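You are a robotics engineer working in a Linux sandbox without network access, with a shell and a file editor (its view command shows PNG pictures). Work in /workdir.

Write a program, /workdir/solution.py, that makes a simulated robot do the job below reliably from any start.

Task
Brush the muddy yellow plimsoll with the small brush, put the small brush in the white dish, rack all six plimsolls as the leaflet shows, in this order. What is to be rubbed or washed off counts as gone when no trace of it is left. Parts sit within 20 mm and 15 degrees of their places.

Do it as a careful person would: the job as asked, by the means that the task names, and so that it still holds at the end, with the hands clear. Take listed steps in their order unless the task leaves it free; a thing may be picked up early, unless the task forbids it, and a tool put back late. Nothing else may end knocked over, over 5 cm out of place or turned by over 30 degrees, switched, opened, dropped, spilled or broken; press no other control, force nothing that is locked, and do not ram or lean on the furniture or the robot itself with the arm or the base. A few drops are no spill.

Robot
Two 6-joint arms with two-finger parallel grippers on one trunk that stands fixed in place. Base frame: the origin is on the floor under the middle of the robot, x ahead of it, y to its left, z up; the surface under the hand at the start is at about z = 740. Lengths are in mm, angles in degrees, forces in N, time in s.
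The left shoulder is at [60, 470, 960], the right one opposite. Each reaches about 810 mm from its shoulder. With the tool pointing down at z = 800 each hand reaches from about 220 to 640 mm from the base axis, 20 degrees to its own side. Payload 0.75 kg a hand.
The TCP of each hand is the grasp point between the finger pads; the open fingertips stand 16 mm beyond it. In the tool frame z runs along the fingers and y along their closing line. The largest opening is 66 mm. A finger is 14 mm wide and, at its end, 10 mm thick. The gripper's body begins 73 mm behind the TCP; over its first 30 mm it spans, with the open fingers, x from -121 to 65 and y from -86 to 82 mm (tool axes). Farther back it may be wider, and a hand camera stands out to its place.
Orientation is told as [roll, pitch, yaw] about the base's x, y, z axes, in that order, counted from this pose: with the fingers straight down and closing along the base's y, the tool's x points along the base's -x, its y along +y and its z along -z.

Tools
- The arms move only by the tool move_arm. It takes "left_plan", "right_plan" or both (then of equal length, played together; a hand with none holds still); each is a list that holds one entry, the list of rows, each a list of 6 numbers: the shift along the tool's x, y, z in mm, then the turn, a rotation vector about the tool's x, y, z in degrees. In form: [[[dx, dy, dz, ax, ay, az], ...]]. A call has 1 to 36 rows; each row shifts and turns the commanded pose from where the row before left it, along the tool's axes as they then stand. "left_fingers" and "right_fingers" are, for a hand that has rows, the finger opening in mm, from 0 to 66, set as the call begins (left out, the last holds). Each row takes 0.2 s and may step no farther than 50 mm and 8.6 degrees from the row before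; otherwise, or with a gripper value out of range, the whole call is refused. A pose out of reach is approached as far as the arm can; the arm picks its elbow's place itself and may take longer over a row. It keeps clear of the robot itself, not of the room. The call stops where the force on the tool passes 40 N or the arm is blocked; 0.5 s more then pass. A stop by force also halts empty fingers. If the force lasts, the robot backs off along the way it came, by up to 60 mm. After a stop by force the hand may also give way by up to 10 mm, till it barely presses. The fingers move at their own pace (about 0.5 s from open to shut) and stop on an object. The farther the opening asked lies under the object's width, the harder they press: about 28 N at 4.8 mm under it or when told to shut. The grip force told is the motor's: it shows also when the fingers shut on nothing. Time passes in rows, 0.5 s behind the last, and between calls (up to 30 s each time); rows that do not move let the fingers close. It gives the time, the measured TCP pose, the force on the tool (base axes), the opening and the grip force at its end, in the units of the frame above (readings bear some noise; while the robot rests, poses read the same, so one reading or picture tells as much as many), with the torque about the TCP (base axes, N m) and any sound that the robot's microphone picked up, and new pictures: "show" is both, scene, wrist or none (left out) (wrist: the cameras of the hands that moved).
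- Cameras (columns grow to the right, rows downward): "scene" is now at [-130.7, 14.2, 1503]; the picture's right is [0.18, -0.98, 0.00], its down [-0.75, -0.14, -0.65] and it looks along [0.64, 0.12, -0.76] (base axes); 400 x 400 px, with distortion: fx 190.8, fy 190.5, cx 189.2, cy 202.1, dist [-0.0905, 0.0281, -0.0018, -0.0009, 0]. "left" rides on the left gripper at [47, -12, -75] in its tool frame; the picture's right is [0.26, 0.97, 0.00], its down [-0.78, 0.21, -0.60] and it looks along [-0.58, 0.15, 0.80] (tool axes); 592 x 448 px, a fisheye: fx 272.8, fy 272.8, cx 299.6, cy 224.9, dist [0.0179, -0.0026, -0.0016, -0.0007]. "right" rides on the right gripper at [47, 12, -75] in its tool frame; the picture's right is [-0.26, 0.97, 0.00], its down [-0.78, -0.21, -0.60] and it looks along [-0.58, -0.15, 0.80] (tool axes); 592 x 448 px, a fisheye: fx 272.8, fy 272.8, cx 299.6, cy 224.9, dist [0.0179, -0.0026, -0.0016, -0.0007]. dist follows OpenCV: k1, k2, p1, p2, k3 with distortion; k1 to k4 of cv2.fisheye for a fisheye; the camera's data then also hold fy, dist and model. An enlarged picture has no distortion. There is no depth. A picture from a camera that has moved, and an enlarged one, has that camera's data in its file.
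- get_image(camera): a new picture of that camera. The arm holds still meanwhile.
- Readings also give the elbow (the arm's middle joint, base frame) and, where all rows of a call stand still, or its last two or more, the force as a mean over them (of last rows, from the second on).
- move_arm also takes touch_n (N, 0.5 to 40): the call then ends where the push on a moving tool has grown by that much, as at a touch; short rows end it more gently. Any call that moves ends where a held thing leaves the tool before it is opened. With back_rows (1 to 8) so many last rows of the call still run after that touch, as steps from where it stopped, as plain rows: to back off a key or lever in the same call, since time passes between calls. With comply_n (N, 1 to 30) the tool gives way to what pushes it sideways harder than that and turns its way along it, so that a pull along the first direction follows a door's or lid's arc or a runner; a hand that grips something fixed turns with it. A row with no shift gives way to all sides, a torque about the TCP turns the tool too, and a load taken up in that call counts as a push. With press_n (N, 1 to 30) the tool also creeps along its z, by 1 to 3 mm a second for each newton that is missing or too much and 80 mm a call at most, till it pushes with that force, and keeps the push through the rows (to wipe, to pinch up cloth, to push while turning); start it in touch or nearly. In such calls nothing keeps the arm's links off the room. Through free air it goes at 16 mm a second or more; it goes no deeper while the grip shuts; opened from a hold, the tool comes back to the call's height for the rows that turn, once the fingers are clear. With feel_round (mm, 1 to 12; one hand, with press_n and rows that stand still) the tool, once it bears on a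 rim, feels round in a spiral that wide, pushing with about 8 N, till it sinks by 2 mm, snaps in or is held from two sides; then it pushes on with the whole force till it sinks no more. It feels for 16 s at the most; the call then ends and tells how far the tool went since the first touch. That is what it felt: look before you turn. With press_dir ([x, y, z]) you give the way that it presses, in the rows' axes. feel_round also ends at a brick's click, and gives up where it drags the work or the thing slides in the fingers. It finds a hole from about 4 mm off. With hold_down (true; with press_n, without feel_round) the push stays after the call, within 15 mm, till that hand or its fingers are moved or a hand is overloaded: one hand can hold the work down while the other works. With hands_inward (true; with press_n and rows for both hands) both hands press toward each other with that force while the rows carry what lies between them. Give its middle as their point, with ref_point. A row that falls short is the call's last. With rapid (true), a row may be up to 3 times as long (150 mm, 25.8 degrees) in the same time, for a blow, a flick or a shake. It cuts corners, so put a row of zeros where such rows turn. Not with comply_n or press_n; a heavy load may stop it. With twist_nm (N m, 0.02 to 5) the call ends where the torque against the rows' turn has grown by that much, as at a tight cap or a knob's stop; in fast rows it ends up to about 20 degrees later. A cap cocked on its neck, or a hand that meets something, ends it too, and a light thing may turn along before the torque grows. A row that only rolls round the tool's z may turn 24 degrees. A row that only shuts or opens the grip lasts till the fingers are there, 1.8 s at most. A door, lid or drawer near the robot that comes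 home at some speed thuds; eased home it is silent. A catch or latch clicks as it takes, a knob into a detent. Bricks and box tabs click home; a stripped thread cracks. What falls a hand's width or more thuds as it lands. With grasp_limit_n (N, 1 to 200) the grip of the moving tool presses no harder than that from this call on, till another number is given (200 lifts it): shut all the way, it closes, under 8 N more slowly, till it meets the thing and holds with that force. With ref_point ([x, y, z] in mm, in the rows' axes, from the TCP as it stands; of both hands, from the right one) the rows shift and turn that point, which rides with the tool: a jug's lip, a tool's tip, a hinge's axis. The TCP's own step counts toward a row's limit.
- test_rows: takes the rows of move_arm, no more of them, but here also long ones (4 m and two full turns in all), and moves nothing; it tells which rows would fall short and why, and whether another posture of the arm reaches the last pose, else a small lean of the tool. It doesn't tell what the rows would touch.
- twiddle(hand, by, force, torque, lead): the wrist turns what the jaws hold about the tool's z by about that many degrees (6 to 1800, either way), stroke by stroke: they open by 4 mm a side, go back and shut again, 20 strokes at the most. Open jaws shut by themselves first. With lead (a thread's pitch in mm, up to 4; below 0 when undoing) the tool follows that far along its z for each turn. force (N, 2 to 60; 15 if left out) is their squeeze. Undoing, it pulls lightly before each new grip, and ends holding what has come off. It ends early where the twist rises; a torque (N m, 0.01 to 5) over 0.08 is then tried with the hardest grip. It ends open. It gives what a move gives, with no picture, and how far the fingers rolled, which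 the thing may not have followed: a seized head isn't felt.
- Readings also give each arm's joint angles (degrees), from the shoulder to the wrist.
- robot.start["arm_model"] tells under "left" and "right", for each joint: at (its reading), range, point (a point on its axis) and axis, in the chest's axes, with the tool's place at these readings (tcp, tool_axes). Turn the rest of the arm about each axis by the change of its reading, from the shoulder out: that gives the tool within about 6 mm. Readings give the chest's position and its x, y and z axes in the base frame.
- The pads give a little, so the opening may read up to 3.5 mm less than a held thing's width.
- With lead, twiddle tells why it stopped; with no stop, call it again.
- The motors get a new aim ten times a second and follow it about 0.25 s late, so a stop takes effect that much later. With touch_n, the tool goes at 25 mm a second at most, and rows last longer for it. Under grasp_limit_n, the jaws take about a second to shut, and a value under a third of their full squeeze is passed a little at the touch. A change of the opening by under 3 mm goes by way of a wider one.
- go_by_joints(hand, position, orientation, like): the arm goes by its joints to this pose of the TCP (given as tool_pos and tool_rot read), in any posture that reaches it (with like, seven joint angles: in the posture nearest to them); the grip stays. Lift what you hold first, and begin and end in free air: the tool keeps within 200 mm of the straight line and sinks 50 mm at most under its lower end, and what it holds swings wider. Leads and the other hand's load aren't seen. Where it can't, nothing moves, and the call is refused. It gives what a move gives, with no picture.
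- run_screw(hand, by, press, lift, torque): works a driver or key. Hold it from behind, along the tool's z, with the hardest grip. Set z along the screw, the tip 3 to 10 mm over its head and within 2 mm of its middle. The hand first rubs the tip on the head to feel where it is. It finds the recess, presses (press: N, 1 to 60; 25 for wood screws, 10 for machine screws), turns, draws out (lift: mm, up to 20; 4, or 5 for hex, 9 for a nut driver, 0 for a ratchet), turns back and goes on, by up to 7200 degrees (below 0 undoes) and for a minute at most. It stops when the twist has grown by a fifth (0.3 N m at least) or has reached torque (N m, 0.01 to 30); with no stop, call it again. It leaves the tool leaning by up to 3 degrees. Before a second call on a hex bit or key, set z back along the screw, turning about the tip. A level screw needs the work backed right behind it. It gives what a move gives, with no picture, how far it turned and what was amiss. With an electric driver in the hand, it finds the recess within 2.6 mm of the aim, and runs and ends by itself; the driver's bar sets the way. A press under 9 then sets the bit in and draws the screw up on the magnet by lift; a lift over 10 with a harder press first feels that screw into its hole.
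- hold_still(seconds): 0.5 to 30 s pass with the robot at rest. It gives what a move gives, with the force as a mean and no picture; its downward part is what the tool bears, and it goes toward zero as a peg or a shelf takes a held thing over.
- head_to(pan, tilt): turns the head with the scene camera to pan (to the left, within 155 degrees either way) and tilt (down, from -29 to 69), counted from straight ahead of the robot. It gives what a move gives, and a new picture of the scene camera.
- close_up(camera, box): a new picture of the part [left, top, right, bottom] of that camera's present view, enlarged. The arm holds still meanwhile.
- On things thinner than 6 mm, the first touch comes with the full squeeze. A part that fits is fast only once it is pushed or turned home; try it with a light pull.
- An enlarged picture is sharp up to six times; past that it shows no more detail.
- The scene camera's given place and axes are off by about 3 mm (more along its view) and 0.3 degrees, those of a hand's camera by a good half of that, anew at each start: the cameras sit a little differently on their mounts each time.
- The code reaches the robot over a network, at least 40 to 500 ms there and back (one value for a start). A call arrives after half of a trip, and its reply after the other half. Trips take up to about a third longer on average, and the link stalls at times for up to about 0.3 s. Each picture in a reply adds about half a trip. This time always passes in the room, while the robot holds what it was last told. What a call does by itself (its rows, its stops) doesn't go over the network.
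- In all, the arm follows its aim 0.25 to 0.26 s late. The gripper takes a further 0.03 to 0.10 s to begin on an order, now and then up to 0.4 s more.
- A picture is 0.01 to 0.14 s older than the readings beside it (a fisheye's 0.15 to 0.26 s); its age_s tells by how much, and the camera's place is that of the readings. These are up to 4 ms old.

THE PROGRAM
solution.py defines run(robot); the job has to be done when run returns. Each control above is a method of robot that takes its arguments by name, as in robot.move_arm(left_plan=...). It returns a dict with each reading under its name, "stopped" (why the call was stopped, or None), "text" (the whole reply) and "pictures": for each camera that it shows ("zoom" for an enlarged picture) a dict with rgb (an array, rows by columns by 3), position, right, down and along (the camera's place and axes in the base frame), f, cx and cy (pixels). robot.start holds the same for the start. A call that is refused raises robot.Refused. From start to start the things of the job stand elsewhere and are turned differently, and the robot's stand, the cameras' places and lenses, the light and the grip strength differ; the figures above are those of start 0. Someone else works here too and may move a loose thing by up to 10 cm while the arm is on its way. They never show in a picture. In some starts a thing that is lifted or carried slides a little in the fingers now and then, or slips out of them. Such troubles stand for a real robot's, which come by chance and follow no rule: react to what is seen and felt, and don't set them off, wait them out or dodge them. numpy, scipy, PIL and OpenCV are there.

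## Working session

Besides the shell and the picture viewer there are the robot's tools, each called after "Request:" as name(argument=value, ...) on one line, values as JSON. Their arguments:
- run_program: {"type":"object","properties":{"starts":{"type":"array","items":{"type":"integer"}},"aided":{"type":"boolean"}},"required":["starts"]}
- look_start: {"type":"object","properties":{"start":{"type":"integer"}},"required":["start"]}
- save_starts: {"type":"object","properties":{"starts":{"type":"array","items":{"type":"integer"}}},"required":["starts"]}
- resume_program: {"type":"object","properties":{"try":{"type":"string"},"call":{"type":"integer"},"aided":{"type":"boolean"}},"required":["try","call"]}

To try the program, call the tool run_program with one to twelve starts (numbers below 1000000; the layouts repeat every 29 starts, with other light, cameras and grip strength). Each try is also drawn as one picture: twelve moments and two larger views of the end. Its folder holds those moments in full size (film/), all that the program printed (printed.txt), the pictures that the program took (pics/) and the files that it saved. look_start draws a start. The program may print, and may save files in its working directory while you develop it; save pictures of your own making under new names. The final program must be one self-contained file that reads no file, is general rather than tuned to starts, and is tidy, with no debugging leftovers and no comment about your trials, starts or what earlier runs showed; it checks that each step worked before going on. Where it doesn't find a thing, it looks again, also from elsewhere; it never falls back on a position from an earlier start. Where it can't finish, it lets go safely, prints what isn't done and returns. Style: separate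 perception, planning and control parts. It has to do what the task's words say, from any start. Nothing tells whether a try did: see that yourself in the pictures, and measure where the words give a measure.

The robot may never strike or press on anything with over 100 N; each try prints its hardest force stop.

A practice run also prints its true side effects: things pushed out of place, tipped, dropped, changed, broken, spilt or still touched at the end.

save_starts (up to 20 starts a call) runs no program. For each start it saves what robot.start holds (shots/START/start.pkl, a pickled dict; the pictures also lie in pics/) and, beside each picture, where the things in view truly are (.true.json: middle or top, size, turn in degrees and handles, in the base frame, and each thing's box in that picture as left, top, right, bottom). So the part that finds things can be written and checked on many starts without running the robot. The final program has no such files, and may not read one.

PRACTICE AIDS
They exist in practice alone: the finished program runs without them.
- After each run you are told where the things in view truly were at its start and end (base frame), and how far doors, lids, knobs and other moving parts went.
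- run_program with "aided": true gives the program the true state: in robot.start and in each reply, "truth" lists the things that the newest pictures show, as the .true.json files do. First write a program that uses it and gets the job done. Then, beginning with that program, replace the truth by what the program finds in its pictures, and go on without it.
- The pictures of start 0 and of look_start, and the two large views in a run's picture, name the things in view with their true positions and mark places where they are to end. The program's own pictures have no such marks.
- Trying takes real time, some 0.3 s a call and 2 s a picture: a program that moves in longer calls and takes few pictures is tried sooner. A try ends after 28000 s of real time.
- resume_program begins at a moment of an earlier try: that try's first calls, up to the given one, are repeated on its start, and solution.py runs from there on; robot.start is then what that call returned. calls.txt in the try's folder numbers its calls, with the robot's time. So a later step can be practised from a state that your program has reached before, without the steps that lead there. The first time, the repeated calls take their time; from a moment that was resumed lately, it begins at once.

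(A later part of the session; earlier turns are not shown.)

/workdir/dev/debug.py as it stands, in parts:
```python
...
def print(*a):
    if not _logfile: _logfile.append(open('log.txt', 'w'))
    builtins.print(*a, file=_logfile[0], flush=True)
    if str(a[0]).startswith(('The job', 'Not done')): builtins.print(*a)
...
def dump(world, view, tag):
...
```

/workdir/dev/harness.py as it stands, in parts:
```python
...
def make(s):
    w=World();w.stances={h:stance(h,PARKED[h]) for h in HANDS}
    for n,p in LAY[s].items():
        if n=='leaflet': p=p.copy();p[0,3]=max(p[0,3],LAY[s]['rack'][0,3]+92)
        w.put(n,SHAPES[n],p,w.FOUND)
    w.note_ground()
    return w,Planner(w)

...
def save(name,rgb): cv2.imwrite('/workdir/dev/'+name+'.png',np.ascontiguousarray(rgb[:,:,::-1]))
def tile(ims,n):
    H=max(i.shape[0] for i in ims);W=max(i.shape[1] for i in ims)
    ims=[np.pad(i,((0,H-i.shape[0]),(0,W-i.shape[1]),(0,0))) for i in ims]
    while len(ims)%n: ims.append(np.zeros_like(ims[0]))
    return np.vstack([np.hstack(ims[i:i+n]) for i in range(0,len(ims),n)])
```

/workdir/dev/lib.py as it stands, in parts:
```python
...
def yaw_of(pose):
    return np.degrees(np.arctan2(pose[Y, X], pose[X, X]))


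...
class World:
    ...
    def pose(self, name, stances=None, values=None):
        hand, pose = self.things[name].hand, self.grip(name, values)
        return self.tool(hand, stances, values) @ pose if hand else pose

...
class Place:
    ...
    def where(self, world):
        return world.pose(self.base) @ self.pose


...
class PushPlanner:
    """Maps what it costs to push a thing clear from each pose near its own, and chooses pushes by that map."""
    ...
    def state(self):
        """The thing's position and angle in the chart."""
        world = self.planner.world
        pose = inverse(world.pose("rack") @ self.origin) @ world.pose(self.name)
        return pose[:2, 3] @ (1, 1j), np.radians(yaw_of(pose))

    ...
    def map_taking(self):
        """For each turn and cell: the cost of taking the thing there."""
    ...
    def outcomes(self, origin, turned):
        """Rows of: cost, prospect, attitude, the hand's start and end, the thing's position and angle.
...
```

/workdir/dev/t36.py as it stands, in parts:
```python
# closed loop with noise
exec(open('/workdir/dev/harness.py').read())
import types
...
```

```bash
cd /workdir && cat dev/harness.py && cat src/p4a_planning.py
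```

```text
import sys,time,pickle,json; sys.path.insert(0,'/workdir/dev')
exec(open('/workdir/dev/lib.py').read())
np.set_printoptions(precision=1,suppress=True,linewidth=190)
LAY=pickle.load(open('/workdir/dev/layouts.pkl','rb'))
def stance(hand,tool,opening=66):
    s=Stance.__new__(Stance);s.tool=tool;s.joints=joints_for(hand,tool);s.opening=opening;s.remainder=np.eye(4);return s
def make(s):
    w=World();w.stances={h:stance(h,PARKED[h]) for h in HANDS}
    for n,p in LAY[s].items():
        if n=='leaflet': p=p.copy();p[0,3]=max(p[0,3],LAY[s]['rack'][0,3]+92)
        w.put(n,SHAPES[n],p,w.FOUND)
    w.note_ground()
    return w,Planner(w)

import glob
def rundir(run, start=None):
    return sorted(glob.glob(f'/workdir/runs/{run:03d}_start{"*" if start is None else start}'))[0]
def load(run, tag, start=None):
    st=pickle.load(open(f"{rundir(run,start)}/{tag if isinstance(tag,str) else 'obs%03d'%tag}.pkl",'rb'))
    def S(d):
        s=Stance.__new__(Stance);s.__dict__.update(d);return s
    w=World();w.values,w.spread,w.slots=st['values'],st['spread'],st['slots']
    w.things={n:Thing(n,SHAPES[n],a,h) for n,(a,h) in st['things'].items()}
    w.stances={h:S(d) for h,d in st['stances'].items()}
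    v=None
    if 'view' in st:
        v=View.__new__(View);v.__dict__.update(st['view']);v.stances={h:S(d) for h,d in st['view_stances'].items()}
        v.rgb=cv2.imdecode(st['rgb'],1);v.covered=cv2.imdecode(st['covered'],0).astype(np.float32);v.tints=tints_of(v.rgb,w.table_colour(v))
    return w,v
def overlay(world, view, scale=2, names=None):
    im = cv2.resize(view.rgb, None, fx=scale, fy=scale)
    for name in names or world.things:
        local = world.seen_from(view, [name], world.values)[0]
        for tint, p, o, a in world.things[name].shape.edges(inverse(local)[:3, 3]):
            q = carry(local, p)
            for uv in view.pixels(q[unit(q)[:, 2] > 0.2]):
                cv2.circle(im, tuple(np.clip(np.round((uv + .5) * scale - .5), -999, 9999).astype(int)), 1, (0, 255, 0), -1)
    return im
def save(name,rgb): cv2.imwrite('/workdir/dev/'+name+'.png',np.ascontiguousarray(rgb[:,:,::-1]))
def tile(ims,n):
    H=max(i.shape[0] for i in ims);W=max(i.shape[1] for i in ims)
    ims=[np.pad(i,((0,H-i.shape[0]),(0,W-i.shape[1]),(0,0))) for i in ims]
    while len(ims)%n: ims.append(np.zeros_like(ims[0]))
    return np.vstack([np.hstack(ims[i:i+n]) for i in range(0,len(ims),n)])

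# =============================================================================
# Planning: grasps, places and paths
# =============================================================================

JOINT_LOW = np.array([-170, -90, 30, -130, 18, -170])
JOINT_HIGH = np.array([170, 66, 160, 130, 120, 170])
LEANS = (0, 10, -10, 20, -20, 30, -30, 40, -40)
HOVER = 70.0
DETOUR = 3.0        # the cost of setting a thing down on the way
HARDLY = 14.0       # the cost above which a thing that is in the hand is rather taken anew
STROKE = 16.0       # how far the brush goes to either side
SLOPE = 11.0        # of the brush's face, down towards the toe
ROLL = 55.0         # how far the hand can roll sideways before its body meets the table
DRAW = 50.0         # how far it is then drawn away sideways from a thing that it has stood up
PLAY = 16.0         # by how much the fingers are wider than what they come down on
PARKED = {"left": shift(250, 600, 1080) @ POINTING_DOWN, "right": shift(250, -560, 1080) @ POINTING_DOWN}


def raised(pose, height):
    return shift(z=height) @ pose


def hand_points(opening):
    return np.vstack([finger_points(opening), BODY_SKIN])


OPEN_HAND = hand_points(FULLY_OPEN)


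def grasps_of(shape, leans=LEANS):
    """(cost, tool pose in the thing's frame): across its width, leaning along its length."""
    grasps = [(cost + (lean / 25) ** 2, hold @ turn(Y, lean) @ turn(Z, flip) @ POINTING_DOWN)
              for cost, hold in shape.holds for lean in leans for flip in (0, 180)]
    return [(cost, grasp) for cost, grasp in grasps
            if min(solid.distance(carry(grasp, BODY_SKIN)).min() for solid in shape.solids) > 6]


class Obstacles:
    """A snapshot of placed solids above the table."""

    def __init__(self, parts):
        self.parts = [(inverse(pose), solid) for pose, solid in parts]
        corners = [carry(pose, solid.corners) for pose, solid in parts]
        self.low = np.array([c.min(0) for c in corners]).reshape(-1, 3)
        self.high = np.array([c.max(0) for c in corners]).reshape(-1, 3)

    def distance(self, pose, points, enough=30.0):
        """The least distance of the placed points from any solid, up to what is enough."""
        points = carry(pose, points)
        low, high, least = self.low - enough, self.high + enough, enough
        for k in np.flatnonzero(((low < points.max(0)) & (high > points.min(0))).all(1)):
            back, solid = self.parts[k]
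            near = points[((points > low[k]) & (points < high[k])).all(1)]
            least = solid.distance(carry(back, near)).min(initial=least)
        return least

    def clearance(self, pose, points, enough=30.0):
        """The same, and from the table, whose level is known better."""
        return min(self.distance(pose, points, enough), 2 * ((points @ pose[Z, :3]).min() + pose[Z, 3] - TABLE_Z))


@dataclass
class Place:
    """A pose for a thing, in the frame of the thing that it goes on or into."""
    base: str
    pose: np.ndarray
    cost: float = 0.0
    contact: float = None   # for brushing: where along its length the brush bears, amid its strokes
    sweep: tuple = ((0, 0, 0),)     # the shifts, in the thing's axes, that the hand goes through there

    def where(self, world):
        return world.pose(self.base) @ self.pose


@dataclass
class Leg:
    """One hand takes a thing, with the tool at `grasp` in the thing's frame, to a goal or to a stop on the way."""
    hand: str
    grasp: np.ndarray
    place: Place
    cost: float
    final: bool = True


class Planner:
    def __init__(self, world):
        self.world = world
        self.setbacks = []      # (hand, tool pose) where something has gone wrong

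    def solids(self, but=()):
        return self.world.solids([name for name in self.world.things if name not in but]) + [(np.eye(4), STAND)]

    def obstacles(self, but=(), arm=None):
        return Obstacles(self.solids(but) + (self.world.arm_solids(arm) if arm else []))

    def reach(self, hand, tool):
        """The joint readings for a tool pose, or None where the arm would be near a limit or its stand."""
        joints = self.world.joints_for(hand, tool)
        if joints is None or (joints < JOINT_LOW).any() or (joints > JOINT_HIGH).any():
            return None
        if STAND.distance(tool[:3, 3]) < 200 and STAND.distance(carry(tool_at(hand, joints), OPEN_HAND)).min() < 4:
            return None
        return joints

    # ---- grasps

    def strain(self, hand, tool):
        """A cost for being at a pose and above it: for a stretched arm, and for setbacks there."""
        low = self.reach(hand, tool)
        high = None if low is None else self.reach(hand, raised(tool, HOVER))
        if high is None or abs(high - low).max() > 45:
            return np.inf
        stretch = sum(np.interp(q[2], (30, 50), (1, 0)) + np.interp(q[4], (18, 35), (1, 0)) for q in (low, high)) / 2
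        return stretch + sum(1.5 for who, pose in self.setbacks if who == hand
                             and np.linalg.norm((pose - tool)[:2, 3]) < 25 and gap(pose, tool)[1] < 12)

    @staticmethod
    def tightness(tool, points, obstacles):
        """A cost for coming down to a pose with open fingers; infinite where the hand would touch."""
        room = 12.0
        for height in (0, 20, 40):
            room = obstacles.clearance(raised(tool, height), points, room)
            if room <= 2:
                return np.inf
        return ((12 - room) / 4) ** 2

    def options(self, name):
        """(cost, hand, grasp) for each way to hold a thing; the first is the present one, if it is held."""
        thing = self.world.things[name]
        present = [(0, thing.hand, inverse(self.world.grip(name)))] if thing.hand else []
        return present + [(cost, hand, grasp) for cost, grasp in grasps_of(thing.shape) for hand in HANDS]

    def holding(self, name, options, poses, obstacles, spent=0, limit=np.inf, wary=1):
        """What each option has cost so far, plus having the thing at some poses; infinite past a limit."""
        points = hand_points(self.world.things[name].shape.width + PLAY)
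        costs = spent + np.array([cost / 2 for cost, _, _ in options])
        for k, (_, hand, grasp) in enumerate(options):
            if costs[k] < limit:
                costs[k] += wary * max(self.strain(hand, pose @ grasp) for pose in poses)
            if costs[k] < limit:
                costs[k] += max(self.tightness(pose @ grasp, points, obstacles) for pose in poses)
        return np.where(costs < limit, costs, np.inf)

    def taking(self, name, options):
        """The cost of each option with the thing where it is."""
        if self.world.things[name].hand:
            return np.r_[0, np.full(len(options) - 1, np.inf)]
        return self.holding(name, options, [self.world.pose(name)], self.obstacles([name]))

    def leaving(self, name, options, place, spent=0, limit=np.inf):
        """What each option has cost so far, plus having the thing at a place."""
        obstacles = self.obstacles([name] if place.base == "rack" else [name, place.base])
        poses, spent = [place.where(self.world) @ shift(*end) for end in place.sweep], spent + place.cost
        if place.contact is None:
            return self.holding(name, options, poses, obstacles, spent, limit)
        levers = np.array([grasp[X, 3] - place.contact for _, _, grasp in options])
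        return self.holding(name, options, poses, obstacles, spent + (levers / 12) ** 2, limit, wary=3)

    def straight_leg(self, name, options, spent, goals, limit=np.inf):
        """The cheapest leg that ends at one of the goals; its hand is None if none costs less than a limit."""
        best = Leg(None, None, None, limit)
        for goal in sorted(goals, key=lambda goal: goal.cost):
            costs = self.leaving(name, options, goal, spent, best.cost)
            if costs.min() < best.cost:
                best = Leg(*options[np.argmin(costs)][1:], goal, costs.min())
        return best

    def next_leg(self, name, goals):
        """The first leg of the cheapest way to one of the goals: straight there, or by way of a stop."""
        options = self.options(name)
        taking = self.taking(name, options)
        best = self.straight_leg(name, options, taking, goals)
        if best.cost < (HARDLY if self.world.things[name].hand else taking.min() + DETOUR + 1):
            return best
        easiest = self.straight_leg(name, options, 0, goals).cost
        ending = np.min([self.leaving(name, options, goal, 0, easiest + 4) for goal in goals] or [np.inf], axis=0)
        stops = self.free_places(name)
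        for stop in stops:
            if best.cost <= taking.min() + easiest + DETOUR + 2 * stop.cost + 1:
                break
            second = self.leaving(name, options, stop, ending + DETOUR, best.cost - taking.min()).min()
            costs = self.leaving(name, options, stop, taking + second, best.cost)
            if costs.min() < best.cost:
                best = Leg(*options[np.argmin(costs)][1:], stop, costs.min(), final=False)
        if best.hand or np.isinf(easiest):
            return best
        stops = [stop for stop in stops if max(gap(stop.where(self.world), self.world.pose(name))) > 40]
        return replace(self.straight_leg(name, options, taking, stops), final=False)

    # ---- free places

    def free_places(self, name, on_rack=True, middle=0, span=200):
        """Roomy places on the table or on the rack, between the arms or about some other y; the best first."""
        shape, rack, ground = self.world.things[name].shape, self.world.pose("rack"), self.world.ground
        obstacles, places = self.obstacles([name]), []
        for x, y, yaw in grid(np.arange(200, 600, 25), np.arange(-span, span + 1, 25), np.arange(-180, 180, 22.5)):
            pose = flat(x, middle + y, TABLE_Z, yaw)
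            if ground.distance(carry(pose, shape.skin)).max() < 0:
                room = min(obstacles.distance(raised(pose, height), shape.skin, 28) for height in (0, 40))
                if room > 12:
                    places.append(Place("rack", inverse(rack) @ pose, (28 - room) / 28 + abs(y) / 400))
        beside = self.obstacles([name, "rack"])
        for y, yaw, flip in grid(np.arange(-200, 201, 25), (-40, -20, 0, 20, 40), (0, 180)):
            pose = flat(2, y, RACK.TOP, yaw + flip)
            if on_rack and abs((rack @ pose)[Y, 3]) < 120 and beside.distance(rack @ pose, shape.skin) > 20:
                places.append(Place("rack", pose, 1 + abs(yaw) / 80))
        return sorted(places, key=lambda place: place.cost)

    def place_nearby(self, name):
        """A free place for a held thing that its hand gets to with little ado; None if there is none."""
        pose, options = self.world.pose(name), self.options(name)[:1]
        places = self.free_places(name, on_rack=not self.world.things[name].loose, middle=pose[Y, 3])
        ways = [np.dot(gap(pose, place.where(self.world)), (1 / 100, 1 / 60)) for place in places]
        places = [replace(place, cost=place.cost + way) for place, way in zip(places, ways)]
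        return self.straight_leg(name, options, 0, places).place

    def clearing_leg(self, name):
        """(shoe, leg) that takes the shoe nearest to a thing well away from it; None if none is near."""
        world = self.world
        pose, skin = world.pose(name), world.things[name].shape.skin
        room = {key: Obstacles(world.solids([key])).distance(pose, skin, 60) for key in PLIMSOLLS
                if key != name and key in world.things and world.pose(key)[Z, 3] < TABLE_Z + 20}
        for shoe in sorted((key for key in room if room[key] < 60), key=room.get):
            places = [place for place in self.free_places(shoe, False, world.pose(shoe)[Y, 3], 300)
                      if gap(pose, place.where(world))[0] > 240]
            options = self.options(shoe)
            leg = self.straight_leg(shoe, options, self.taking(shoe, options), places)
            if leg.hand:
                return shoe, leg
        return None

    def righting_leg(self, name):
        """The cheapest leg that ends with a tipped thing rolled nearly upright, just above a free place."""
        shape, options = self.world.things[name].shape, self.options(name)
        side = np.sign(shape.roll)
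        rolled = turn(X, side * (90 - ROLL) - shape.roll)
        rolled = raised(rolled, 16 - carry(rolled, shape.skin)[:, Z].min())
        sweep = (0, 0, 0), rolled[Y, :3] * side * DRAW
        places = [replace(place, pose=place.pose @ rolled, sweep=sweep)
                  for place in self.free_places(name, False, self.world.pose(name)[Y, 3], 500)]
        return self.straight_leg(name, options, self.taking(name, options), places)

    # ---- paths

    def lifted(self, hand, tool, height, drawn_in):
        """Joints for the tool at least so high and drawn in towards the shoulder, further if need be."""
        inward = unit((SHOULDER[hand][:3, 3] - tool[:3, 3]) * (1, 1, 0))
        for far in np.arange(drawn_in, drawn_in + 160, 20):
            joints = self.reach(hand, shift(*inward * far) @ raised(tool, max(0, height - tool[Z, 3])))
            if joints is not None:
                return joints
        return None

    def line(self, hand, goals):
        """Joint waypoints that take the tool straight from pose to pose."""
        path = []
        for start, goal in zip([self.world.tool(hand), *goals], goals):
            far, turned = gap(start, goal)
            parts = np.linspace(0, 1, int(max(far / 10, turned / 4)) + 2)[1:]
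            path += [self.world.joints_for(hand, blend(start, goal, part)) for part in parts]
        if any(joints is None for joints in path):
            raise Trouble(f"the {hand} hand can't reach that far")
        return path

    def bulk(self, hand, opening):
        """Points on a hand and its load, in the tool's frame."""
        held = self.world.held_by(hand)
        load = [carry(self.world.grip(held), self.world.things[held].shape.skin)] if held else []
        return np.vstack([hand_points(opening), *load])

    def way_up(self, hand, but=()):
        """The nearest pose that the hand and its load can slide to and rise from; None if there is none."""
        tool, points = self.world.tool(hand), self.bulk(hand, self.world.stances[hand].opening)
        obstacles = self.obstacles([self.world.held_by(hand), "dish", *but])
        snug = min(obstacles.distance(tool, points), 2) - 2
        offsets = np.unique(np.r_[-24:25:6, -132:133:12])
        for x, y, yaw in sorted(grid(offsets, offsets, np.arange(-80, 81, 20)), key=np.linalg.norm):
            aside = nudge(tool, np.array([x, y, 0, 0, 0, yaw]))
            parts = np.linspace(0, 1, int(np.linalg.norm((x, y, yaw)) / 5) + 2)[1:]
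            if (all(obstacles.distance(raised(aside, height), points, 4) > 2 for height in (24, 8, 16, 34, 46, 60))
                    and np.isfinite(self.strain(hand, aside))
                    and all(obstacles.distance(blend(tool, aside, part), points, 4) > snug for part in parts)):
                return aside
        return None

    def headroom(self, hand):
        """How far a loaded hand can go straight down before it or its load meets something."""
        tool, points = self.world.tool(hand), self.bulk(hand, self.world.stances[hand].opening)
        obstacles, to_table = self.obstacles([self.world.held_by(hand)]), carry(tool, points)[:, Z].min() - TABLE_Z
        return next((depth for depth in np.arange(0, to_table, 2)
                     if obstacles.distance(raised(tool, -depth), points) < -2), to_table)

    def route(self, hand, goal, opening):
        """Joint waypoints that take the hand and its load to a pose, clear of everything."""
        world = self.world
        start, first, last = world.tool(hand), world.stances[hand].joints, self.reach(hand, goal)
        if last is None:
            raise Trouble(f"the {hand} hand can't reach that far")
        points, obstacles = self.bulk(hand, opening), self.obstacles([world.held_by(hand)], other(hand))
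        ends = [(tool[:3, 3], obstacles.clearance(tool, points) - 3) for tool in (start, goal)]

        def spare(path):
            least = np.inf
            for a, b in zip([first] + path, path):
                for joints in np.linspace(a, b, int((abs(b - a) / (2, 2, 2, 5, 4, 6)).max()) + 2)[1:]:
                    tool = world.tool_for(hand, joints)
                    needed = min(22, *(room + np.linalg.norm(tool[:3, 3] - end) / 8 for end, room in ends))
                    least = min(least, obstacles.clearance(tool, points) - needed)
                    if least < -12:
                        return least
            return least

        paths = [[last]]
        for drawn_in, height in itertools.product((0, 70, 150), (870, 910, 950, 1000, 1060)):
            out, back = (self.lifted(hand, tool, height, drawn_in) for tool in (start, goal))
            paths += [[joints for joints in via if joints is not None] + [last] for via in ([out], [back], [out, back])]
        best, most = None, -12
        for path in paths:
            room = spare(path)
            if room >= 0:
                return path
            if room > most:
                best, most = path, room
        if best is None:
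            raise Trouble(f"no clear path was found for the {hand} hand")
        return best

    # ---- looking

    def lookouts(self, hand, point):
        """Tool poses from which the hand's camera sees a point between the fingers, each from another side."""
        shoulder, poses = SHOULDER[hand][:2, 3], []
        towards = point[:2] - shoulder
        spot = shoulder + unit(towards) * np.clip(np.linalg.norm(towards), 350, 650)
        for height, yaw in ((960, 0), (925, 45), (925, -45)):
            facing = flat(*spot, height, np.degrees(np.arctan2(towards[Y], towards[X])) + yaw)
            line = [facing @ shift(x=-back) @ POINTING_DOWN for back in range(50, 300, 20)]
            poses += [pose for pose in line
                      if np.linalg.norm(pose[:2, 3] - shoulder) < 530 and self.reach(hand, pose) is not None][:1]
        return poses

    def viewpoint(self, hand, name):
        """A tool pose nearby from which the camera looks past the hand's load at a shoe's toe, or None."""
        world, held = self.world, self.world.held_by(hand)
        tool, shoe, best = world.tool(hand), world.pose(name), (np.inf, None)
        toe, rest = carry(shoe, oval(30, 32, 25, 12) + (55, 0, 0)), carry(shoe, oval(62, 24, 30, 12) - (12, 0, 0))
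        cap = (shoe @ turn(Y, 25))[:3, Z]
        own = (finger_solids(np.eye(4), world.stances[hand].opening)
               + [(world.grip(held), solid) for solid in world.things[held].shape.solids])
        others = world.solids(set(world.things) - {name, held})
        for yaw, x, y, height in grid((0, 40, -40), np.arange(-120, 121, 20), np.arange(-120, 121, 20), (105, 135)):
            pose = nudge(tool, np.array([x, y, TABLE_Z + height - tool[Z, 3], 0, 0, yaw]))
            camera = pose @ world.mounts[hand]
            sight = unit(toe.mean(0) - camera[:3, 3])
            cost = 2 + sight @ cap - sight @ camera[:3, Z] + np.hypot(x, y) / 1000 + abs(yaw) / 200
            if cost < best[0] and self.reach(hand, pose) is not None:
                points = np.vstack([toe, rest])
                hidden = unit(points - camera[:3, 3]) @ camera[:3, Z] < 0.66
                for place, solid in others + [(pose @ place, solid) for place, solid in own]:
                    hidden |= solid.hides(carry(inverse(place), camera[:3, 3]), carry(inverse(place), points))
                if not hidden[:len(toe)].any() and cost + hidden.mean() < best[0]:
                    best = cost + hidden.mean(), pose
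        return best[1]

    def out_of_the_way(self, hand):
        """Where a hand waits: parked if it is empty, else over its own end of the table with its load level."""
        if not self.world.held_by(hand):
            return PARKED[hand]
        tool, ends = self.world.tool(hand), self.world.ground.corners[:, Y]
        spot = np.array([310, np.clip(-400 * MIRROR[hand], ends.min() + 30, ends.max() - 30), TABLE_Z + 140])
        for yaw in sorted(range(-180, 180, 30), key=abs):
            pose = nudge(tool, np.r_[spot - tool[:3, 3], 0, 0, yaw])
            if self.reach(hand, pose) is not None:
                return pose
        return tool

    # ---- brushing

    def brushing_places(self, name, askews=(0, 14, -14, 28, -28)):
        """Places for the brush across a shoe's toe, where its strokes stay clear of all else.

        Strokes along the shoe would shove it away, and a hold far from the contact lets the brush swing.
        """
        shoe, obstacles = self.world.things[name].shape, self.obstacles([name, "brush"])
        tilt = turn(Y, SLOPE)
        height = ((shoe.toe[shoe.toe[:, X] > 34] - shoe.TOE_MIDDLE) @ tilt[:3, Z]).max()
        places = [Place(name, shift(*shoe.TOE_MIDDLE) @ tilt @ flat(0, 0, height, across + askew) @ shift(x=-contact),
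                        (askew / 14) ** 2 + (contact / 24) ** 2, contact, ((-STROKE, 0, 0), (STROKE, 0, 0)))
                  for across, askew, contact in grid((90, -90), askews, (0, 12, -12, 24, -24))]
        return [place for place in places
                if all(obstacles.clearance(place.where(self.world) @ shift(end, 0, -3), BRUSH.skin) > 6
                       for end in (-STROKE, STROKE))]

    def brushing_stop(self, name):
        """A place on the table where a shoe is so much easier to brush that it pays to move it; else None."""
        holds, options = self.options("brush"), self.options(name)
        taking, lifting = self.taking("brush", holds), self.taking(name, options)
        taker = holds[np.argmin(taking)][1]
        taking = np.minimum(taking, [taking.min() + DETOUR * (1.5 if hand == taker else 2.5) for _, hand, _ in holds])
        best, least = None, self.straight_leg("brush", holds, taking, self.brushing_places(name)).cost - DETOUR
        for stop in self.free_places(name, on_rack=False):
            if least <= taking.min() + lifting.min() + stop.cost + 1.5:
                break
            moving = self.leaving(name, options, stop, lifting, least - taking.min()).min()
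            if np.isfinite(moving):
                with self.world.supposing(name, stop.where(self.world)):
                    leg = self.straight_leg("brush", holds, taking + moving, self.brushing_places(name, [0]), least)
                if leg.hand:
                    best, least = stop, leg.cost
        return best


class Brushing:
    """Sets how hard to brush: as lightly as will do, since a hard stroke shoves the shoe along."""

    def __init__(self):
        self.depth, self.mud, self.touches, self.clean_looks = 3.5, None, 0, 0

    def note(self, mud, shoved):
        """Take in what a touch of the brush has done."""
        if shoved > 12:
            self.depth = max(self.depth - 1, 2)
        elif mud > 1 and self.mud - mud < 0.3:
            self.depth = min(self.depth + 1.5, 11)
        self.mud, self.touches = mud, self.touches + 1
        self.clean_looks = self.clean_looks + 1 if mud < 1 else 0

    def done(self):
        """One more touch follows the first clean look, for traces too faint to be seen."""
        return self.clean_looks >= 2
```

```bash
cd /workdir && cat > dev/t45.py <<'EOF'
exec(open('/workdir/dev/harness.py').read())
s=int(sys.argv[1]);w,pl=make(s)
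t0=time.time();pp=PushPlanner(pl,'brush');print('time',time.time()-t0,len(pp.attitudes))
at,an=pp.state();print(at,np.degrees(an))
tk=pp.map_taking()
print('taking min',tk.min(), (tk<250).mean())
ims=[]
for k in range(0,18):
    a=np.hstack([np.where(pp.fits[k,::3,::3]<-1,0,255-tk[k].clip(0,230)),np.where(pp.fits[k,::3,::3]<-1,0,255-pp.prospect[k].clip(0,230))]).astype(np.uint8)
    a=cv2.resize(a[::-1,::-1],None,fx=3,fy=3,interpolation=cv2.INTER_NEAREST);a=np.dstack([a]*3).copy()
    cv2.putText(a,str(k*10),(3,14),0,.5,(255,0,0));cv2.circle(a,(79,79),2,(255,0,0),-1)
    ims.append(np.pad(a,((2,2),(2,2),(0,0)),constant_values=128))
save('m',tile(ims,4))
pickle.dump((pp.prospect,tk),open('/tmp/pros.pkl','wb'))
rows=pp.outcomes(at,an);print(len(rows))
for r in rows[np.argsort(rows[:,:2].real.sum(1))][:10]: print(r, pp.attitudes[int(r[2].real)][1], pp.attitudes[int(r[2].real)][0][:3,2])
print('max turn',np.degrees(rows[:,-1].real).min(),np.degrees(rows[:,-1].real).max())
for n in w.things: print(n,w.pose(n)[:3,3],round(yaw_of(w.pose(n))))
EOF
OMP_NUM_THREADS=1 python3 dev/t45.py 3
```

```text
time 102.58027958869934 104
0j 13.0
taking min 0.0 0.2317352952810411
0Traceback (most recent call last):
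  File "/workdir/dev/t45.py", line 17, in <module>
    print('max turn',np.degrees(rows[:,-1].real).min(),np.degrees(rows[:,-1].real).max())
                     ~~~~~~~~~~~~~~~~~~~~~~~~~~~~~~~^^
    return umr_minimum(a, axis, None, out, keepdims, initial, where)
ValueError: zero-size array to reduction operation minimum which has no identity
```

View /workdir/dev/m.png

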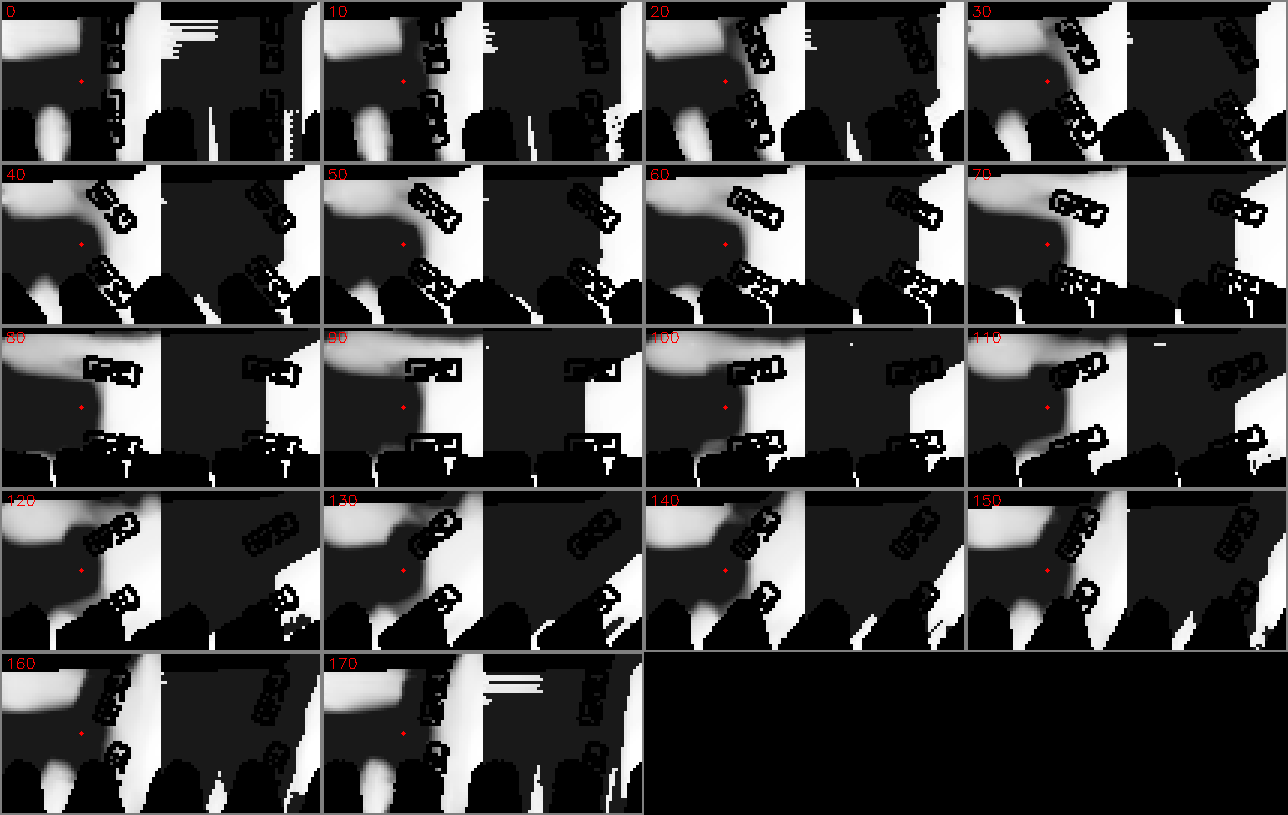

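```bash
cd /workdir && uptime; ps aux --sort=-%cpu | head -5; cat src/p2_shapes.py
```

```text
 20:43:16 up  4:25,  0 users,  load average: 0.01, 0.14, 0.31
USER       PID %CPU %MEM    VSZ   RSS TTY      STAT START   TIME COMMAND
root         1  0.1  0.3  64796 13464 ?        S<Ll 16:17   0:31 /process_api --firecracker-init --addr 0.0.0.0:2024 --max-ws-buffer-size 32768 --block-local-connections --log-vsock-port 5002 --control-vsock-port 5001 --listen-vsock-port 2024 --tcp-readiness-only --auth-required
root        41  0.0  0.0      0     0 ?        SN   16:17   0:08 [khugepaged]
# =============================================================================
# Geometry: the things
#
# Each shape has its origin on the surface that it stands on, and gives
#   solids   convex parts, for clearance and for what hides what
#   marks    (tint, weight, points): the tints expected on it and around it
#   edges()  (tint, points, outward, along): where a tint ends, seen from an eye
# What is carried also gives its skin, its width between the fingers, and
#   holds    (cost, pose): where the TCP may take it, from straight above
# =============================================================================

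def skyline(points, normals, eye, axes=(0, 1)):
    """The places where a gridded surface turns away from the eye."""
    facing = (normals * unit(eye - points)).sum(-1)
    both, found = np.concatenate([points, normals], -1), []
    for axis in axes:
        f, b = np.moveaxis(facing, axis, 0), np.moveaxis(both, axis, 0)
        turns = f[:-1] * f[1:] < 0
        part = (f[:-1][turns] / (f[:-1][turns] - f[1:][turns]))[:, None]
        found.append(b[:-1][turns] * (1 - part) + b[1:][turns] * part)
    found = np.vstack(found)
    return found[:, :3], found[:, 3:], np.cross(found[:, 3:], eye - found[:, :3])


def oval(half_x, half_y, z, count=20):
    ring = compass(count)
    return np.c_[np.sign(ring) * np.abs(ring) ** 0.6 * (half_x, half_y), np.full(count, z)]


class Plimsoll:
    """Toe towards +x; side is 1 for a left shoe and -1 for a right one."""

    # x, inner y, outer y, top of the sole, top of the upper, lean, and two fullness exponents
    SECTIONS = np.array([
        [-73.6, -1.7, 4.2, 15.4, 42.7, -0.5, 0.51, 0.81],
        [-71.6, -9.3, 11.0, 15.4, 45.4, -0.3, 0.47, 0.83],
        [-66.0, -15.4, 16.7, 15.0, 45.1, 0.0, 0.41, 0.84],
        [-56.0, -19.0, 20.2, 14.0, 42.9, -0.1, 0.41, 0.81],
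        [-42.0, -18.6, 20.8, 13.2, 41.2, -0.7, 0.45, 0.74],
        [-26.0, -16.4, 21.1, 12.8, 45.8, -2.0, 0.56, 0.74],
        [-12.0, -15.4, 21.8, 12.8, 43.3, -1.5, 0.61, 0.69],
        [2.0, -18.3, 24.0, 13.0, 34.6, -0.4, 0.67, 0.55],
        [18.0, -23.2, 25.8, 12.6, 33.7, -0.6, 0.72, 0.60],
        [34.0, -25.4, 24.8, 12.2, 32.3, -0.2, 0.77, 0.69],
        [46.0, -26.1, 22.9, 12.3, 30.1, -0.2, 0.80, 0.74],
        [55.6, -24.7, 18.7, 12.4, 26.4, 0.1, 0.82, 0.75],
        [64.0, -20.5, 13.0, 12.6, 23.5, 0.0, 0.85, 0.75],
        [71.0, -14.0, 6.0, 13.0, 19.5, 0.0, 0.85, 0.75],
        [75.0, -6.0, -2.0, 13.0, 14.5, 0.0, 0.85, 0.75]])
    CANVAS_END, TOE_MIDDLE = 11, np.array([52.0, 0, 28])
    yaws = np.arange(-180, 180, 10)
    width = 39.0

    def __init__(self, colour, side):
        self.colour, self.side = colour, side
        self.canvas, self.normals, lengthwise, across = self.surface(0, self.CANVAS_END, 34, 25)
        self.hems = [(np.s_[:, 0], -across, lengthwise), (np.s_[:, -1], across, lengthwise),
                     (np.s_[-1, :], lengthwise, across)]
        whole = self.surface(0, len(self.SECTIONS) - 1, len(self.SECTIONS), 7)[0]
        self.solids = [Solid(np.vstack([part.reshape(-1, 3), part[:, [0, -1]].reshape(-1, 3) * (1, 1, 0)]))
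                       for part in (whole[[0, 2, 3, 5, 6]], whole[[6, 8, 10, 12, 14]])]
        self.uppers = [Solid(whole[rows].reshape(-1, 3)) for rows in ([0, 2, 3, 5, 6], [6, 7], [7, 8, 10, 11])]
        self.sole = Solid(np.vstack([whole[:, [0, -1]].reshape(-1, 3) * (0.97, 0.85, z) for z in (0, 0.8)]))
        self.skin = np.vstack([solid.skin(14) for solid in self.solids])
        self.toe = self.surface(8, 14, 30, 41)[0].reshape(-1, 3)
        self.holds = [(cost, shift(x, side * y, 24))
                      for cost, x, y in ((0, -25, 2.3), (0.2, -38, 1.4), (0.6, -50, 0.8))]
        self.anchor = colour, np.array([25.0, 0, 30])
        self.marks = [(colour, 1.0, self.canvas[2::3, 4:21:4].reshape(-1, 3)),
                      ("white", 0.3, grid((61, 67), np.array([-12, -4, 4]) * side, [22])),
                      (colour, -0.8, oval(90, 42, 25))]

    def surface(self, first, last, rows, columns):
        """Points, normals and both tangents of the upper between two of its sections."""
        loft = PchipInterpolator(np.arange(len(self.SECTIONS)), self.SECTIONS)
        x, inner, outer, sole, top, lean, a, b = loft(np.linspace(first, last, rows)).T[..., None]
        even = np.linspace(0, np.pi, columns)
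        angle = even / 2 + np.pi * (1 - np.cos(even)) / 4
        c, rise = np.cos(angle), np.abs(np.sin(angle)) ** b
        y = (inner + outer) / 2 + (outer - inner) / 2 * np.sign(c) * np.abs(c) ** a + lean * rise
        points = np.stack([x + 0 * y, self.side * y, sole + (top - sole) * rise], -1)
        lengthwise, across = np.gradient(points, axis=(0, 1))
        return points, unit(np.cross(across, lengthwise)) * self.side, lengthwise, across

    def edges(self, eye):
        points, outward, along = skyline(self.canvas, self.normals, eye)
        past = eye + 5 * (points + 2 * unit(outward) - eye)
        inner = np.any([part.hides(eye, past) for part in self.uppers], axis=0)
        parts = [(points[~inner], outward[~inner], along[~inner])]
        facing = (self.normals * unit(eye - self.canvas)).sum(-1)
        for hem, outward, along in self.hems:
            parts.append([a[hem][facing[hem] > 0.1] for a in (self.canvas, outward, along)])
        points, outward, along = (np.vstack(a) for a in zip(*parts))
        laces = (abs(points[:, Y]) < 11) & (points[:, Z] > 30) & (abs(points[:, X] + 20) < 42)
        shown = ~(laces | self.sole.hides(eye, points))
        return [(self.colour, points[shown], outward[shown], along[shown])]

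    def tipped(self, up):
        """The shoe with its side towards up * y uppermost; it is held between its sole and its vamp."""
        outer = up == self.side
        flank = self.canvas[2::3, ::1 if outer else -1]
        marks = [(self.colour, 1.0, flank[:, 1:7:2].reshape(-1, 3)), ("white", 0.4, flank[:, 0] * (1, 1, 0.6))]
        holds = [(cost, (x, up * 9, 17)) for cost, x in ((0, 16), (0.2, 26), (0.5, 6))]
        return Tipped(self, up * 115, 0, marks, holds, 34.0)


def toe_shift(before, after):
    """How far a shoe's toe has moved between two of its poses."""
    return np.linalg.norm(carry(after, Plimsoll.TOE_MIDDLE) - carry(before, Plimsoll.TOE_MIDDLE))


class Slab:
    """A block of one tint with rounded corners and edges: the brush's back, the dish's rim."""

    yaws = np.arange(-180, 180, 10)

    def __init__(self, tint, half_x, half_y, corner, low, high, fillet, spacing=4.0):
        self.tint = tint
        centres = np.array([(1, 1), (-1, 1), (-1, -1), (1, -1), (1, 1)]) * (half_x - corner, half_y - corner)
        ring = []
        for k, (a, b) in enumerate(zip(centres, centres[1:])):
            ring += [(*a, 90 * k + angle) for angle in (0, 30, 60, 90)]
            parts = np.linspace(0, 1, int(np.linalg.norm(b - a) / spacing))[1:-1]
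            ring += [(*(a + (b - a) * part), 90 * k + 90) for part in parts]
        x, y, bearing = np.array(ring).T[..., None]
        bearing, rise = np.radians(bearing), np.radians([-90, -60, -30, -1, 1, 30, 60, 90])
        self.normals = np.stack(np.broadcast_arrays(
            np.cos(bearing) * np.cos(rise), np.sin(bearing) * np.cos(rise), np.sin(rise)), -1)
        self.points = fillet * self.normals + np.stack(np.broadcast_arrays(
            x + (corner - fillet) * np.cos(bearing), y + (corner - fillet) * np.sin(bearing),
            np.where(rise > 0, high - fillet, low + fillet)), -1)
        outline = [(a * (half_x - cut), b * (half_y - 0.6 * corner + cut))
                   for a, b, cut in grid((1, -1), (1, -1), (0, 0.6 * corner))]
        self.solids = [prism(outline, (0, high))]
        self.anchor = tint, np.array([half_x - 5, 0, high])
        rim, outward = self.points[::3, 4], self.normals[::3, 4]
        self.marks = [(tint, 1.0, rim - 5 * outward), (tint, -0.9, rim + 14 * outward)]

    def edges(self, eye):
        return [(self.tint, *skyline(self.points, self.normals, eye, axes=(1,)))]


class Brush(Slab):
    """A wooden back on grey bristles, which hide its underside."""

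    def __init__(self):
        super().__init__("wood", 52.5, 18.3, 8.4, 16.6, 31.5, 3.5, spacing=2.5)
        self.normals[:, 0] = -self.normals[:, 3]
        self.core = box((-49, 49), (-14.5, 14.5), (0, 29))
        self.skin, self.width = self.solids[0].skin(12), 36.6
        self.holds = [((x / 24) ** 2, shift(x, 0, 24)) for x in (0, -15, 15, -30, 30, -40, 40)]

    def edges(self, eye):
        points, outward, along = skyline(self.points, self.normals, eye)
        shown = ~self.core.hides(eye, points)
        return [(self.tint, points[shown], outward[shown], along[shown])]

    def tipped(self):
        """The brush on its side; it is held between its back and its bristles."""
        marks = [(tint, weight, grid(np.linspace(-42, 42, 8), [y], zs))
                 for tint, weight, y, zs in (("wood", 1.0, 18.3, (22, 26)), ("steel", 0.6, 16, (4, 10)))]
        return Tipped(self, 83, 0, marks, [((x / 24) ** 2, (x, 13, 15.7)) for x in (0, -15, 15, -30, 30)], 31.5)


class Tipped:
    """A shape that lies rolled over on its side, in a frame that stands level on the table."""

    yaws = np.arange(-180, 180, 10)

    def __init__(self, upright, roll, pitch, marks, holds, width):
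        """The marks, and the points to hold it by, are told in the upright shape's frame."""
        self.upright, self.roll, self.width = upright, roll, width
        self.lie = turn(Y, pitch) @ turn(X, roll)
        skin = carry(self.lie, upright.skin)
        self.lie[1:3, 3] = -(skin[:, Y].min() + skin[:, Y].max()) / 2, -skin[:, Z].min()
        self.skin = carry(self.lie, upright.skin)
        self.solids = [Solid(carry(self.lie, solid.corners)) for solid in upright.solids]
        self.holds = [(cost, self.lie @ shift(*point) @ turn(X, -90 * np.sign(roll))) for cost, point in holds]
        self.marks = [(tint, weight, carry(self.lie, points)) for tint, weight, points in marks]
        tint, _, points = self.marks[0]
        self.anchor = tint, points[len(points) // 2]
        self.marks.append((tint, -0.8, oval(*(self.skin.max(0)[:2] + 16), 25)))

    def edges(self, eye):
        turned = self.lie[:3, :3].T
        return [(tint, carry(self.lie, points), outward @ turned, along @ turned)
                for tint, points, outward, along in self.upright.edges(carry(inverse(self.lie), eye))]


class Rack:
    """Four bars along y; the front rail, at -x, bears a red, a yellow and a blue strip."""

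    BARS_X, BAR_Z, BAR_RADIUS = (-54.4, -16.2, 22.0, 57.4), 58.3, 5.0
    STRIP_X, STRIP_Z, STRIP_HALF = -78.0, (34.7, 56.9), 73.3
    STRIP_Y = {"red": 165.0, "yellow": 0.0, "blue": -165.0}
    HALF_DEPTH, HALF_WIDTH, PAIR_HALF = 74.0, 255.3, 36.5
    TOP = BAR_Z + BAR_RADIUS
    yaws = np.arange(-30, 31, 2)

    def __init__(self):
        self.solids = [Solid([(x + a, y, self.BAR_Z + b) for a, b in compass(8) * 5.2 for y in (-250, 250)])
                       for x in self.BARS_X]
        self.solids.append(box((self.STRIP_X, -72), (-250, 250), (33, 59)))
        for y in (-self.HALF_WIDTH, self.HALF_WIDTH):
            self.solids.append(box((-70, 70), (y - 7.5, y + 7.5), (43, 64)))
            self.solids += [prism(compass(8) * radius + (x, y), (0, height))
                            for x in (-self.HALF_DEPTH, self.HALF_DEPTH) for radius, height in ((10.5, 69), (13.5, 7))]
        self.anchor = "yellow", np.array([self.STRIP_X, 0, 46])
        self.marks = [(colour, 1.0, grid([self.STRIP_X], y + np.linspace(-66, 66, 12), [46]))
                      for colour, y in self.STRIP_Y.items()]
        self.marks.append(("steel", 1.0, grid(self.BARS_X, np.linspace(-220, 220, 7), [self.BAR_Z])))

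    def edges(self, eye):
        bars = grid(self.BARS_X, np.linspace(-230, 230, 21), [self.BAR_Z])
        out = unit(np.cross(eye - bars, (0, 1, 0)))
        out = np.vstack([out, -out])
        found = [("steel", np.vstack([bars, bars]) + out * self.BAR_RADIUS, out, 0 * out + (0, 1, 0))]
        for colour, y in self.STRIP_Y.items():
            if unit(eye - (self.STRIP_X, y, 46))[X] < -0.15:
                long = grid([self.STRIP_X], y + np.linspace(-66, 66, 10), self.STRIP_Z)
                short = grid([self.STRIP_X], (y - self.STRIP_HALF, y + self.STRIP_HALF), np.linspace(39, 53, 6))
                outward = np.vstack([(long - (0, 0, 46)) * (0, 0, 1), (short - (0, y, 0)) * (0, 1, 0)])
                found.append((colour, np.vstack([long, short]), outward, np.cross(outward, (1, 0, 0))))
        return found

    def place_of(self, shoe):
        """Where the leaflet shows a shoe: over its colour's strip, heel to the front, left shoe at left."""
        return shift(0, self.STRIP_Y[shoe.colour] + shoe.side * self.PAIR_HALF, self.TOP)


class Leaflet:
    """A card that leans back towards +x from its lower edge."""

    HALF_WIDTH, UP = 210.0, np.array([134.0, 0, 265])
    yaws = np.arange(-24, 25, 4)

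    def __init__(self):
        self.solids = [Solid([(x, y, z) for x, z in ((0, 0), (134, 265), (193, 0)) for y in (-210, 210)])]
        self.anchor = "white", self.at([0.96], [-60])[0]
        self.marks = [("white", 1.0, np.vstack([self.at([0.96], np.linspace(-190, 0, 8)),
                                                self.at(np.linspace(0.5, 0.9, 5), (-202, 202))])),
                      ("white", -1.0, np.vstack([self.at([1.05], np.linspace(-190, 190, 8)),
                                                 self.at(np.linspace(0.5, 0.9, 5), (-224, 224))]))]

    def at(self, heights, ys):
        return np.array([self.UP * h + (0, y, 0) for h in heights for y in ys])

    def edges(self, eye):
        top = self.at([1], np.linspace(-200, 200, 20))
        sides = self.at(np.linspace(0.05, 0.95, 14), (-self.HALF_WIDTH, self.HALF_WIDTH))
        outward = np.vstack([0 * top + self.UP, sides * (0, 1, 0)])
        return [("white", np.vstack([top, sides]), outward, np.cross(outward, np.cross(self.UP, (0, 1, 0))))]


BRUSH = Brush()
DISH = Slab("white", 77.0, 45.5, 17.5, 10.0, 16.8, 1.6)
RACK = Rack()
LEAFLET = Leaflet()
DISH_FLOOR = 4.0
COLOURS = ("red", "yellow", "blue")     # in the order of the leaflet's steps
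PLIMSOLLS = {f"{word} {colour} plimsoll": Plimsoll(colour, side)
             for colour in COLOURS for word, side in (("left", 1), ("right", -1))}
SHAPES = {"rack": RACK, "leaflet": LEAFLET, "dish": DISH, **PLIMSOLLS, "brush": BRUSH}
TIPPED = {"brush": [BRUSH.tipped()], **{name: [shoe.tipped(1), shoe.tipped(-1)] for name, shoe in PLIMSOLLS.items()}}
```

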